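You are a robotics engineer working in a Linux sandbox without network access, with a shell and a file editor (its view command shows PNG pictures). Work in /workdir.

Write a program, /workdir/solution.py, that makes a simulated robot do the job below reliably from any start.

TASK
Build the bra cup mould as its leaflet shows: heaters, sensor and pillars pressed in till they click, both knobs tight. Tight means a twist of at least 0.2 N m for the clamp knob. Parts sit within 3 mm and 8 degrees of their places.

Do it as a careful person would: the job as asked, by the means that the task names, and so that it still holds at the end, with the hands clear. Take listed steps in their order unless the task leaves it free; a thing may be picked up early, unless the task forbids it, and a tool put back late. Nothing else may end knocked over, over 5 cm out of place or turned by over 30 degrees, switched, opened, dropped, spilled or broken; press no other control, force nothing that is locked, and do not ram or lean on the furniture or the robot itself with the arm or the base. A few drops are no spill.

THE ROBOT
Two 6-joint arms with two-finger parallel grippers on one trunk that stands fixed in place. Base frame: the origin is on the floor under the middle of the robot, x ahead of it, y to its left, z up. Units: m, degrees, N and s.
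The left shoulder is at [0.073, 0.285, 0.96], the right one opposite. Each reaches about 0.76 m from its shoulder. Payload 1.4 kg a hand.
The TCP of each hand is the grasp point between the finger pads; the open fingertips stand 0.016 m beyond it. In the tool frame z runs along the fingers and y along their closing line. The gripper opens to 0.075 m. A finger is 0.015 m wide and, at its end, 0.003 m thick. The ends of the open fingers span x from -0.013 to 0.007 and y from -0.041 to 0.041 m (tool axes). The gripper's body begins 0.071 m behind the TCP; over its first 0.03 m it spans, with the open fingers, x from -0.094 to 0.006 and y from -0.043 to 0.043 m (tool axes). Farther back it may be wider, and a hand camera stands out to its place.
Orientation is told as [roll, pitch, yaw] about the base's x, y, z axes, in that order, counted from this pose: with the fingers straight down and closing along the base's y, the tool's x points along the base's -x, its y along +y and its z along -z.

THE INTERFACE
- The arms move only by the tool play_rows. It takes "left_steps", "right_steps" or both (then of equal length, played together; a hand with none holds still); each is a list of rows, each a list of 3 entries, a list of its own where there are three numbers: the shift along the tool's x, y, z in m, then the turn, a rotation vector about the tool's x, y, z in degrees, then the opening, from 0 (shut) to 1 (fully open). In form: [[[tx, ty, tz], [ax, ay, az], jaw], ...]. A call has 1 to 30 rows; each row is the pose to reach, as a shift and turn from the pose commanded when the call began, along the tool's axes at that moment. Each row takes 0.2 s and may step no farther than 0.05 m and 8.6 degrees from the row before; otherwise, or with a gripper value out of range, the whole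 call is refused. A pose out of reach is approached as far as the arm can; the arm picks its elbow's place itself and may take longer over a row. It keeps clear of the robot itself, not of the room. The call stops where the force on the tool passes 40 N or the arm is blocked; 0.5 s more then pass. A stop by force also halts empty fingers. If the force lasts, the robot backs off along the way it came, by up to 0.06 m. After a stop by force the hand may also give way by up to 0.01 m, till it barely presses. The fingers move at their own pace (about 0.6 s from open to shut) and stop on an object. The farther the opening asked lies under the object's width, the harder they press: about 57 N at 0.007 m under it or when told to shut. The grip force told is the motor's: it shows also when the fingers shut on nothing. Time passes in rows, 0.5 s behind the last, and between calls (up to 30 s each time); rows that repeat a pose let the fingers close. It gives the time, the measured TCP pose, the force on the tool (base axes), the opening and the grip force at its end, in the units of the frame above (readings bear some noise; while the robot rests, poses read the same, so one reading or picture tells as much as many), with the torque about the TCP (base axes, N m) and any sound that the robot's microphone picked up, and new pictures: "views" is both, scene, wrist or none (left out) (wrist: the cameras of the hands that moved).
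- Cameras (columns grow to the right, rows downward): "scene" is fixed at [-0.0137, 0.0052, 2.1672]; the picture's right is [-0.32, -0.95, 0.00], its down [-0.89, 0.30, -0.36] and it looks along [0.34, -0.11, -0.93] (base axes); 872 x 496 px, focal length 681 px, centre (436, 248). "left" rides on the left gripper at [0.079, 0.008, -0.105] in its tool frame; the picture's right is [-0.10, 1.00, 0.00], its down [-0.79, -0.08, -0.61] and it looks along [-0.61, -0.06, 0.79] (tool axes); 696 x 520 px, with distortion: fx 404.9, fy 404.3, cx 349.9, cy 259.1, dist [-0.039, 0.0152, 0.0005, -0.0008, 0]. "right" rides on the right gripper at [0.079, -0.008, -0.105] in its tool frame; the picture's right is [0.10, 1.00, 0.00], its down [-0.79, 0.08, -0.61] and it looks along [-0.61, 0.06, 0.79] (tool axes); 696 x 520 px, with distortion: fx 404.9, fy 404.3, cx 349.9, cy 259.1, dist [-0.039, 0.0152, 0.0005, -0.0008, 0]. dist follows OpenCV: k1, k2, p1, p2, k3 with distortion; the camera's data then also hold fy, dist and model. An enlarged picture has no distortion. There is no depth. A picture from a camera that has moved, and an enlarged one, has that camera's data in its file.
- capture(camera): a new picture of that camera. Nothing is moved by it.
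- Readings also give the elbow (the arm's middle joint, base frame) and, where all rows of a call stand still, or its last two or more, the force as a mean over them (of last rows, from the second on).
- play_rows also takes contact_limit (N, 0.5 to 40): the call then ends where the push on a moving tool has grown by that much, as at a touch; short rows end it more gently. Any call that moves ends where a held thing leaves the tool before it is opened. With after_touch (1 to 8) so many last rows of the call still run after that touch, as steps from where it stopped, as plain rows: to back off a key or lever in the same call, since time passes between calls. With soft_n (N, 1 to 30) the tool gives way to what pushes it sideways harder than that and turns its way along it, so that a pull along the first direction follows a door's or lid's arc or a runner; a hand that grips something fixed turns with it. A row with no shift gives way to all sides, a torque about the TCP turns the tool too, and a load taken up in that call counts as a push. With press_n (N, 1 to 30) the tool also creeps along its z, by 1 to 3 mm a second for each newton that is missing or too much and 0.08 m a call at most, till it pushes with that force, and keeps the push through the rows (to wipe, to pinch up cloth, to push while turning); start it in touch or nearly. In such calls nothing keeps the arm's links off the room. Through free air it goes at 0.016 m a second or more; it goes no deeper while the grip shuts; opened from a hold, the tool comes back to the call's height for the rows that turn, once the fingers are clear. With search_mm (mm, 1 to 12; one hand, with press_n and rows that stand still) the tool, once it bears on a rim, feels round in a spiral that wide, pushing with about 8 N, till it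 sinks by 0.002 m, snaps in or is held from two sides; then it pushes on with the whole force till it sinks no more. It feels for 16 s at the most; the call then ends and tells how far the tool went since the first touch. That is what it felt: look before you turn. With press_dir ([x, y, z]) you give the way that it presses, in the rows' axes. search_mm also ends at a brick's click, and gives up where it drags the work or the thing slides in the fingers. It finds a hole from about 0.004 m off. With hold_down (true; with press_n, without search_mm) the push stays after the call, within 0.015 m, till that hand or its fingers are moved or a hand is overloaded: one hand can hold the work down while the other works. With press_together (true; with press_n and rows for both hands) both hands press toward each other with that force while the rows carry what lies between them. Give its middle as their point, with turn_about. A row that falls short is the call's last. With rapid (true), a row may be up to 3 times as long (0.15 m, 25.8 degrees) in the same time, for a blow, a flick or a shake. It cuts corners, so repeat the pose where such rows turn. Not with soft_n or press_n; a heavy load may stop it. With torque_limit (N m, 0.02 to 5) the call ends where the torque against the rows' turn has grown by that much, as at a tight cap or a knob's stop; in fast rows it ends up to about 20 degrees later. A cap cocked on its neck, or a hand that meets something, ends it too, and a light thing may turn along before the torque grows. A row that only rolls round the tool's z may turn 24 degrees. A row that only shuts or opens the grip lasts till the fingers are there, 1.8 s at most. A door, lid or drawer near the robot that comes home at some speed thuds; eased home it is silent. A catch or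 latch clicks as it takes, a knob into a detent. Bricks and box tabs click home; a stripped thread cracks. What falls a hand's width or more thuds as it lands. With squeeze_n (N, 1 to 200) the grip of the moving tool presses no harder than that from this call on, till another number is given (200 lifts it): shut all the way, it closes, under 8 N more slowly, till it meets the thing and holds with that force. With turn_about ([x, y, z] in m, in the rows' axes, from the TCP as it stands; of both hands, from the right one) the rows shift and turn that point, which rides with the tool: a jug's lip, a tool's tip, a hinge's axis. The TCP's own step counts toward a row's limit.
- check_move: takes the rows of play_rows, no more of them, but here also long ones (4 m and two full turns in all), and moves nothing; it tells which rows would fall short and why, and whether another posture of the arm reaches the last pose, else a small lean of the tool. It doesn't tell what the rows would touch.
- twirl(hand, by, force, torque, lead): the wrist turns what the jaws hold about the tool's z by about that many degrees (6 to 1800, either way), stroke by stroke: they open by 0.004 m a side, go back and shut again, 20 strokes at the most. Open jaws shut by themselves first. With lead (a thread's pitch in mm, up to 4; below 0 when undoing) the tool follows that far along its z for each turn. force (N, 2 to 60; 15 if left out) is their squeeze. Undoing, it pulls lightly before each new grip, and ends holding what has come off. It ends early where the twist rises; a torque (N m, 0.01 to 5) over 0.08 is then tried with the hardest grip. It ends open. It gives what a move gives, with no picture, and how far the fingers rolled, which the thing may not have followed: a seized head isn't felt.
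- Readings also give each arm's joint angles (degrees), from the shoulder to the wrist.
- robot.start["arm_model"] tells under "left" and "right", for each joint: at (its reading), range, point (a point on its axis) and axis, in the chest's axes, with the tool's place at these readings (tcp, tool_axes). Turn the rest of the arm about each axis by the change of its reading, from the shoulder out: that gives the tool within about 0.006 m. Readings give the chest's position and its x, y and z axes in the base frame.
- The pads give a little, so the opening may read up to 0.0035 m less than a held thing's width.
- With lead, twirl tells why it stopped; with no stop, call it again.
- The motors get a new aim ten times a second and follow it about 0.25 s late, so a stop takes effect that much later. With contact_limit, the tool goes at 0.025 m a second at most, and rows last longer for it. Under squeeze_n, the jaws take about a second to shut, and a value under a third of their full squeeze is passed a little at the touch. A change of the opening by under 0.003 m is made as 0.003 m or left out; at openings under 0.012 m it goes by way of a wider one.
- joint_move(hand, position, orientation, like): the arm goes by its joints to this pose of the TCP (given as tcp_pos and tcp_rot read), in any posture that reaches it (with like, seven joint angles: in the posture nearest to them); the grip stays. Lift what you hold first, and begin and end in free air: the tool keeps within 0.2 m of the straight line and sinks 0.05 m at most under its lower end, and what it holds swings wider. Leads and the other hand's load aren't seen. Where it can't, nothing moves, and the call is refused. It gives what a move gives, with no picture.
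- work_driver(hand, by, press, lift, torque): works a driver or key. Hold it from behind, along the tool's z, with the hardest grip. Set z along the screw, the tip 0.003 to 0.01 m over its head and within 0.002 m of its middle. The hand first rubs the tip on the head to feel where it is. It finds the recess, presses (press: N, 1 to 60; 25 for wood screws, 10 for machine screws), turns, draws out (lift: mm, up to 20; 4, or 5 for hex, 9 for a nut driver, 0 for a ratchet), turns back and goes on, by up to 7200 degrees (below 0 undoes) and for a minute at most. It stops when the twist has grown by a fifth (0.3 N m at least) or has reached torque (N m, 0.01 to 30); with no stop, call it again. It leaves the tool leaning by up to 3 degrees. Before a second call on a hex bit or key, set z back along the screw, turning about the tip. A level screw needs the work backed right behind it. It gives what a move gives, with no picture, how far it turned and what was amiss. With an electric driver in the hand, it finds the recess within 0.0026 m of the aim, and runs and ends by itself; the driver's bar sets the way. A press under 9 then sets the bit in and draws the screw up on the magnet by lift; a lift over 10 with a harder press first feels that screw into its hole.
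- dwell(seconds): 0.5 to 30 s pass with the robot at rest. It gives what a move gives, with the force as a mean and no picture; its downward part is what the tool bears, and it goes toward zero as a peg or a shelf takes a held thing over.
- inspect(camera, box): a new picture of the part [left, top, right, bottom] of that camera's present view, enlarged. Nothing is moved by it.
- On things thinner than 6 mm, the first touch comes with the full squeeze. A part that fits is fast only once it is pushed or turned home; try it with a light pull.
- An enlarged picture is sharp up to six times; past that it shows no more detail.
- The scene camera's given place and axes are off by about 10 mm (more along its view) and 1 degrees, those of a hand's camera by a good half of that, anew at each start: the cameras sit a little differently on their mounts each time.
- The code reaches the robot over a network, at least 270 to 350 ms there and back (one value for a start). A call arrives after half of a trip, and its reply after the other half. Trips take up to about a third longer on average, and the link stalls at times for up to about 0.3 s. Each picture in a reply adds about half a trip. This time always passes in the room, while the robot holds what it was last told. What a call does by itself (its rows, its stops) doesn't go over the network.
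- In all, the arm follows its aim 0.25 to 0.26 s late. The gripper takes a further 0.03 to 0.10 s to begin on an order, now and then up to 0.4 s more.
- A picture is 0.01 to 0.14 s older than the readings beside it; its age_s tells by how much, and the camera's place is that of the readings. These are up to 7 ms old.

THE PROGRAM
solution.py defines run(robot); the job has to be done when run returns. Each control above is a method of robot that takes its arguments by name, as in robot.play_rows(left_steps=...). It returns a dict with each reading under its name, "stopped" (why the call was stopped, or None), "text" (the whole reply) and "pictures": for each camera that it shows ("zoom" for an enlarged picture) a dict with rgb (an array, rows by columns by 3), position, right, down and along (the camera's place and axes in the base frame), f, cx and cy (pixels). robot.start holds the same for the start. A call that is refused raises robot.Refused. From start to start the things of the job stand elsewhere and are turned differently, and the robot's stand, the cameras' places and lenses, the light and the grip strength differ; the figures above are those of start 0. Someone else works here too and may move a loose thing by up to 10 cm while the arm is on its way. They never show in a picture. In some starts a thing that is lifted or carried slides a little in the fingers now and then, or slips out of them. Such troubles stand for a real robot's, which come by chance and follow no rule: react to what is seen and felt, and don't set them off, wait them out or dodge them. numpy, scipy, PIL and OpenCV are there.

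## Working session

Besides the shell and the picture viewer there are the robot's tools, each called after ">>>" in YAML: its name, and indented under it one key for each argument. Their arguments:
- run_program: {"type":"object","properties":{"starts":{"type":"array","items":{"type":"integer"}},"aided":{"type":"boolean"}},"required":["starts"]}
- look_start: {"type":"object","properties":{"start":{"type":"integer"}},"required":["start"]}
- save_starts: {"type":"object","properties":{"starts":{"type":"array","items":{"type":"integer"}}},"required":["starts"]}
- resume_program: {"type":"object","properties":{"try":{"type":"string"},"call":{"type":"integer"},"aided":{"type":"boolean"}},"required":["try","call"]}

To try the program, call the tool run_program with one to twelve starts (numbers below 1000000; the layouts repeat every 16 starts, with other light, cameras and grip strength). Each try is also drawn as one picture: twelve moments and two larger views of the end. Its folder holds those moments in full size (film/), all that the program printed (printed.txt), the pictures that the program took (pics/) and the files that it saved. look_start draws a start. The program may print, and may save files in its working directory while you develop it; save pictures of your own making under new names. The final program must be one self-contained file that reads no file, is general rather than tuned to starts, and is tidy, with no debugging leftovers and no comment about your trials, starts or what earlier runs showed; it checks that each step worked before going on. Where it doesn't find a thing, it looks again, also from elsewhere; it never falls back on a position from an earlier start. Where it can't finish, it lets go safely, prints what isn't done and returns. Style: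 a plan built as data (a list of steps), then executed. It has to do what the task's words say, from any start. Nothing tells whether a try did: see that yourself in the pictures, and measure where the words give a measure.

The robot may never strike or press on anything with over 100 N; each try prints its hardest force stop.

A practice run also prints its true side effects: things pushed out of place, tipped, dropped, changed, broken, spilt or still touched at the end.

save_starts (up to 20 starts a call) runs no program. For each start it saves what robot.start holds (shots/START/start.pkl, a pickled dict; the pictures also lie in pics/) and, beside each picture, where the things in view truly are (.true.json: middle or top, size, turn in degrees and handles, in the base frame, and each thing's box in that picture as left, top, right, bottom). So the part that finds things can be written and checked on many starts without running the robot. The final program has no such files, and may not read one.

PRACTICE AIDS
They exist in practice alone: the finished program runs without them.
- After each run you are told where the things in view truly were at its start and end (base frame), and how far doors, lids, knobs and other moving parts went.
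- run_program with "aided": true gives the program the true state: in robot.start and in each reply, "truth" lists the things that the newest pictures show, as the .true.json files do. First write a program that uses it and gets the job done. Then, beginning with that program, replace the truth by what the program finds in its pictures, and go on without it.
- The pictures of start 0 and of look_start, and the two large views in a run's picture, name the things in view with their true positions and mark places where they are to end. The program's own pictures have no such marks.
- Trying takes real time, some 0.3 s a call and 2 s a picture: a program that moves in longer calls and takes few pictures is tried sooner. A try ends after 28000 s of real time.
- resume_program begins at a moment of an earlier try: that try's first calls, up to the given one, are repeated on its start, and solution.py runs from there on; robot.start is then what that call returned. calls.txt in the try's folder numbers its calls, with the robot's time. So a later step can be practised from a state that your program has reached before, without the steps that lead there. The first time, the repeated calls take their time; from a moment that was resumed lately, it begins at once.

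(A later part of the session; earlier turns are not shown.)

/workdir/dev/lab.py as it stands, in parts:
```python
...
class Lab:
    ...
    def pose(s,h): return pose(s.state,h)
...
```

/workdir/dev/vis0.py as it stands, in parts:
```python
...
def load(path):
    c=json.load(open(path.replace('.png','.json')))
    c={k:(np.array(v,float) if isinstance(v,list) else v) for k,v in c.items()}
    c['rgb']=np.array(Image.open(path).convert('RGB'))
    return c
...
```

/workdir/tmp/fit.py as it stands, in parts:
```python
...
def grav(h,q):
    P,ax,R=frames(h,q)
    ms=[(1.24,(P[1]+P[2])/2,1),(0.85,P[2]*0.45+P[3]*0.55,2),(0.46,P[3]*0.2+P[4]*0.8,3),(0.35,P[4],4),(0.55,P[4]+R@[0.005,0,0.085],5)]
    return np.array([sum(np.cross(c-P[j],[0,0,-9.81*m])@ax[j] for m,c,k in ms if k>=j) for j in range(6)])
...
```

View /workdir/tmp/m0.png

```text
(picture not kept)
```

View /workdir/tmp/m.png

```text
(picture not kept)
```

```bash
cd /workdir; cat > tmp/fr.py <<'EOF'
import sys; sys.path[:0]=['/workdir/dev','/workdir/tmp']
from fit import *
for run in ['runs/008_start13','runs/008_start29','runs/008_start45']:
  log=pickle.load(open(run+'/log.pkl','rb'))
  for h in ('right','left'):
    rows=[];prev=None
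    for n,k,r in log:
        if 'cmd' in r and r['cmd'][0]==h:
            qc=ik(h,*r['cmd'][1:]); q=(q6(r[h+'_joint angles'])+ik(h,*pose(r,h)))/2
            if prev is not None: rows.append(np.r_[qc-prev,qc-q,grav(h,q)])
            prev=qc
    A=np.array(rows); s=''
    for j in range(6):
        m=np.abs(A[:,j])>np.radians(3); sg=np.sign(A[m,j]); y=np.degrees(A[m,6+j]); g=A[m,12+j]
        X=np.c_[sg,np.ones(m.sum()),g-g.mean(),sg*(np.abs(g)-np.abs(g).mean())] if j in(1,2,3,4) else np.c_[sg,np.ones(m.sum())]
        c=np.linalg.lstsq(X,y,rcond=None)[0]; s+=' | %s sd %.2f'%(' '.join('%.2f'%v for v in c),(y-X@c).std())
    print(run[-2:],h[0],s)
    if run.endswith('13') and h=='right': print(np.c_[np.degrees(A[:,:12]),A[:,13:17]][:26].round(2))
EOF
python3 tmp/fr.py; head -12 runs/008_start13/calls.txt; cat shots/1/pics/000_scene.true.json | head -c 900
```

```text
13 r  | 0.21 -0.02 sd 0.17 | 0.79 -0.11 0.01 0.07 sd 0.22 | 0.48 -0.12 0.54 0.23 sd 0.44 | 0.31 -0.11 -0.66 -0.82 sd 0.34 | 0.47 0.02 -0.57 0.27 sd 0.12 | 0.46 -0.04 sd 0.19
[[  60.15   25.81  -14.14  -10.02  -18.34  -40.23    0.08    0.74   -0.41   -0.4    -0.34   -0.52    8.98    4.45   -0.05    0.12]
 [   9.51   -8.      1.66    0.03   20.68  148.47    0.42   -0.71   -0.15    0.18    0.46    0.52    8.46    4.61    0.09    0.01]
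 [  -6.33    6.18    3.63   -5.     -5.16  -46.99   -0.15    0.42    0.9    -0.65   -0.42   -0.19    8.84    4.46   -0.01    0.03]
 [   1.55  -13.93   18.91  -11.2    -2.46 -102.31    0.22   -0.63    0.36   -0.53   -0.47   -0.59    7.45    4.49    0.12    0.01]
 [   4.16   11.2   -17.94    8.32    1.61   -5.55    0.11    0.62   -0.25    0.17    0.55   -0.68    8.67    4.6     0.12    0.01]
 [ -16.03  -44.     57.55  -36.94  -10.99   65.93   -0.42   -0.8     0.59   -0.45   -0.36    0.3     3.68    4.8     0.6     0.09]
 [  36.23   57.28  -68.99   41.56   37.25  -61.      0.22    0.88   -0.97    0.47    0.52   -0.52    9.75    4.41   -0.04   -0.2 ]
 [   1.77   -2.65    7.42    2.14   10.61   14.32    0.35   -0.43   -0.66    0.74    0.47    0.73    9.36    4.13   -0.22   -0.27]
 [ -23.57   -5.48   -4.27    2.81  -32.56  109.47   -0.38   -1.08   -0.77    0.6    -0.49    0.28    9.17    4.39   -0.1     0.01]
 [   6.55    4.08   -6.29    0.78    5.28    9.51    0.08    1.04   -1.22    0.7     0.54    0.49    9.46    4.5    -0.02   -0.02]
 [ -10.46  -18.     20.18   -5.96   -3.34   31.54   -0.41   -1.25    0.75   -0.41   -0.53    0.32    7.87    4.55    0.05    0.  ]
 [   9.81  -10.99   19.4   -20.72    8.66  -23.73    0.29   -1.24    0.75   -0.55    0.64   -0.72    6.73    4.72    0.33   -0.06]
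 [ -12.97   21.27  -27.78   22.9   -19.2  -112.66   -0.16    1.     -1.51    1.26   -0.21   -0.43    8.66    4.46   -0.02    0.04]
 [  -0.84  -24.82   37.76  -29.38    0.74   89.36   -0.32   -0.82    0.83   -0.65   -0.04    0.28    6.1     4.59    0.33    0.07]
 [  -0.18   12.37  -18.55   13.28   -3.78  -86.08   -0.08    0.62   -0.59    0.39   -0.49   -0.44    7.44    4.59    0.2     0.06]
 [   8.57   23.15  -31.49   23.88    8.23  -21.69    0.18    0.69   -0.34    0.16    0.52   -0.57    9.6     4.34   -0.17    0.  ]
 [  -4.11   -1.5    -4.01    2.52    2.65   10.83   -0.12   -0.29   -1.06    0.64    0.4     0.38    9.61    4.39   -0.13   -0.02]
 [  17.11  -27.31   51.54  -48.14   10.56  -21.11    0.41   -0.9     0.26   -0.1     0.56   -0.36    6.9     4.55    0.44   -0.1 ]
 [   8.24  -16.65   25.99  -19.11   20.6    25.05    0.44   -0.55    0.67   -1.04    0.85    0.34    4.62    4.4     0.61   -0.22]
 [  -8.92   32.58  -57.61   51.61   -8.86   20.88   -0.36    0.42   -0.35    0.42   -0.34    0.26    8.56    4.54    0.06   -0.19]
 [ -15.31   10.18  -10.82    3.59  -22.04  -18.4    -0.31    1.24   -1.16    0.91   -0.59   -0.43    9.46    4.49    0.01   -0.03]
 [  15.34    3.33   -4.68    1.61   11.19    2.19   -0.28    0.76   -0.56    0.27    0.56   -0.03    9.8     4.49   -0.01   -0.11]
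 [   1.19  -44.58   59.61  -39.44    1.24  125.55   -0.03   -0.75    0.31   -0.22    0.04    0.65    5.18    4.74    0.54   -0.07]
 [ -22.61   39.59  -54.44   41.28  -18.79  -55.31   -0.1     1.17   -1.21    0.8    -0.51   -0.6     9.25    4.43   -0.06    0.06]
 [   5.71   -3.51   -5.24    8.53    5.71  -53.78    0.41   -1.14    0.2     0.06    0.28   -0.3     9.13    4.43   -0.09   -0.01]
 [  -7.39   -5.64   20.75  -21.99   -6.23   96.79   -0.32   -0.65   -0.26    0.02   -0.54    0.44    8.55    4.48    0.08    0.07]]
13 l  | 0.19 -0.07 sd 0.20 | 0.91 -0.14 -0.03 0.11 sd 0.21 | 0.67 -0.12 -0.55 1.06 sd 0.35 | 0.27 0.11 -0.34 0.14 sd 0.30 | 0.41 -0.03 -0.32 0.29 sd 0.08 | 0.41 0.02 sd 0.23
29 r  | 0.28 -0.04 sd 0.10 | 0.85 -0.01 0.02 0.08 sd 0.16 | 0.61 -0.23 0.13 0.10 sd 0.23 | 0.44 0.10 -0.55 -0.00 sd 0.24 | 0.53 0.03 -0.46 0.38 sd 0.10 | 0.49 -0.04 sd 0.14
29 l  | 0.19 -0.02 sd 0.15 | 0.95 -0.02 -0.03 0.08 sd 0.31 | 0.76 -0.20 0.73 0.71 sd 0.60 | 0.45 0.09 -0.24 0.24 sd 0.36 | 0.44 0.03 0.35 1.44 sd 0.11 | 0.38 0.02 sd 0.16
45 r  | 0.27 -0.01 sd 0.10 | 0.81 -0.07 0.05 0.08 sd 0.19 | 0.54 -0.20 0.65 -0.32 sd 0.28 | 0.43 0.05 -0.18 -0.18 sd 0.25 | 0.50 0.02 -0.15 0.70 sd 0.09 | 0.44 0.01 sd 0.14
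45 l  | 0.27 -0.05 sd 0.14 | 0.83 -0.10 0.01 0.09 sd 0.18 | 0.64 -0.16 -0.31 1.79 sd 0.24 | 0.32 0.08 -0.04 0.35 sd 0.19 | 0.44 0.03 0.66 0.98 sd 0.13 | 0.36 -0.09 sd 0.16
1 0.9 s joint_move
2 2.0 s joint_move
3 5.0 s play_rows
4 7.0 s play_rows
5 7.4 s inspect
6 11.4 s play_rows
7 16.4 s play_rows
8 18.8 s play_rows
9 22.9 s play_rows
10 24.5 s play_rows
11 28.1 s play_rows
12 32.5 s play_rows
{"time_s": 0.0, "things": [{"name": "die spring", "centre": [0.42, -0.038, 0.763], "size": [0.021, 0.02, 0.046], "yaw": -19.0, "tilt": 0, "foot_top_z": [0.74, 0.786], "box": [470, 250, 481, 263]}, {"name": "die spring", "centre": [0.358, 0.065, 0.763], "size": [0.021, 0.02, 0.046], "yaw": 41.0, "tilt": 0, "foot_top_z": [0.74, 0.786]}, {"name": "die spring", "centre": [0.65, -0.038, 0.763], "size": [0.021, 0.02, 0.046], "yaw": 116.0, "tilt": 0, "foot_top_z": [0.74, 0.786], "box": [513, 155, 525, 170]}, {"name": "die spring", "centre": [0.44, -0.189, 0.763], "size": [0.021, 0.02, 0.046], "yaw": 126.0, "tilt": 0, "foot_top_z": [0.74, 0.786], "box": [538, 272, 551, 284]}, {"name": "cup die", "centre": [0.443, 0.443, 0.78], "size": [0.104, 0.101, 0.056], "yaw": -83.0, "tilt": 0, "foot_top_z": [0.752, 0.808], "box": [250, 126, 300, 174]}, {"name": "cup die", "centre": [0.383, 0.288, 0.77], "si
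```

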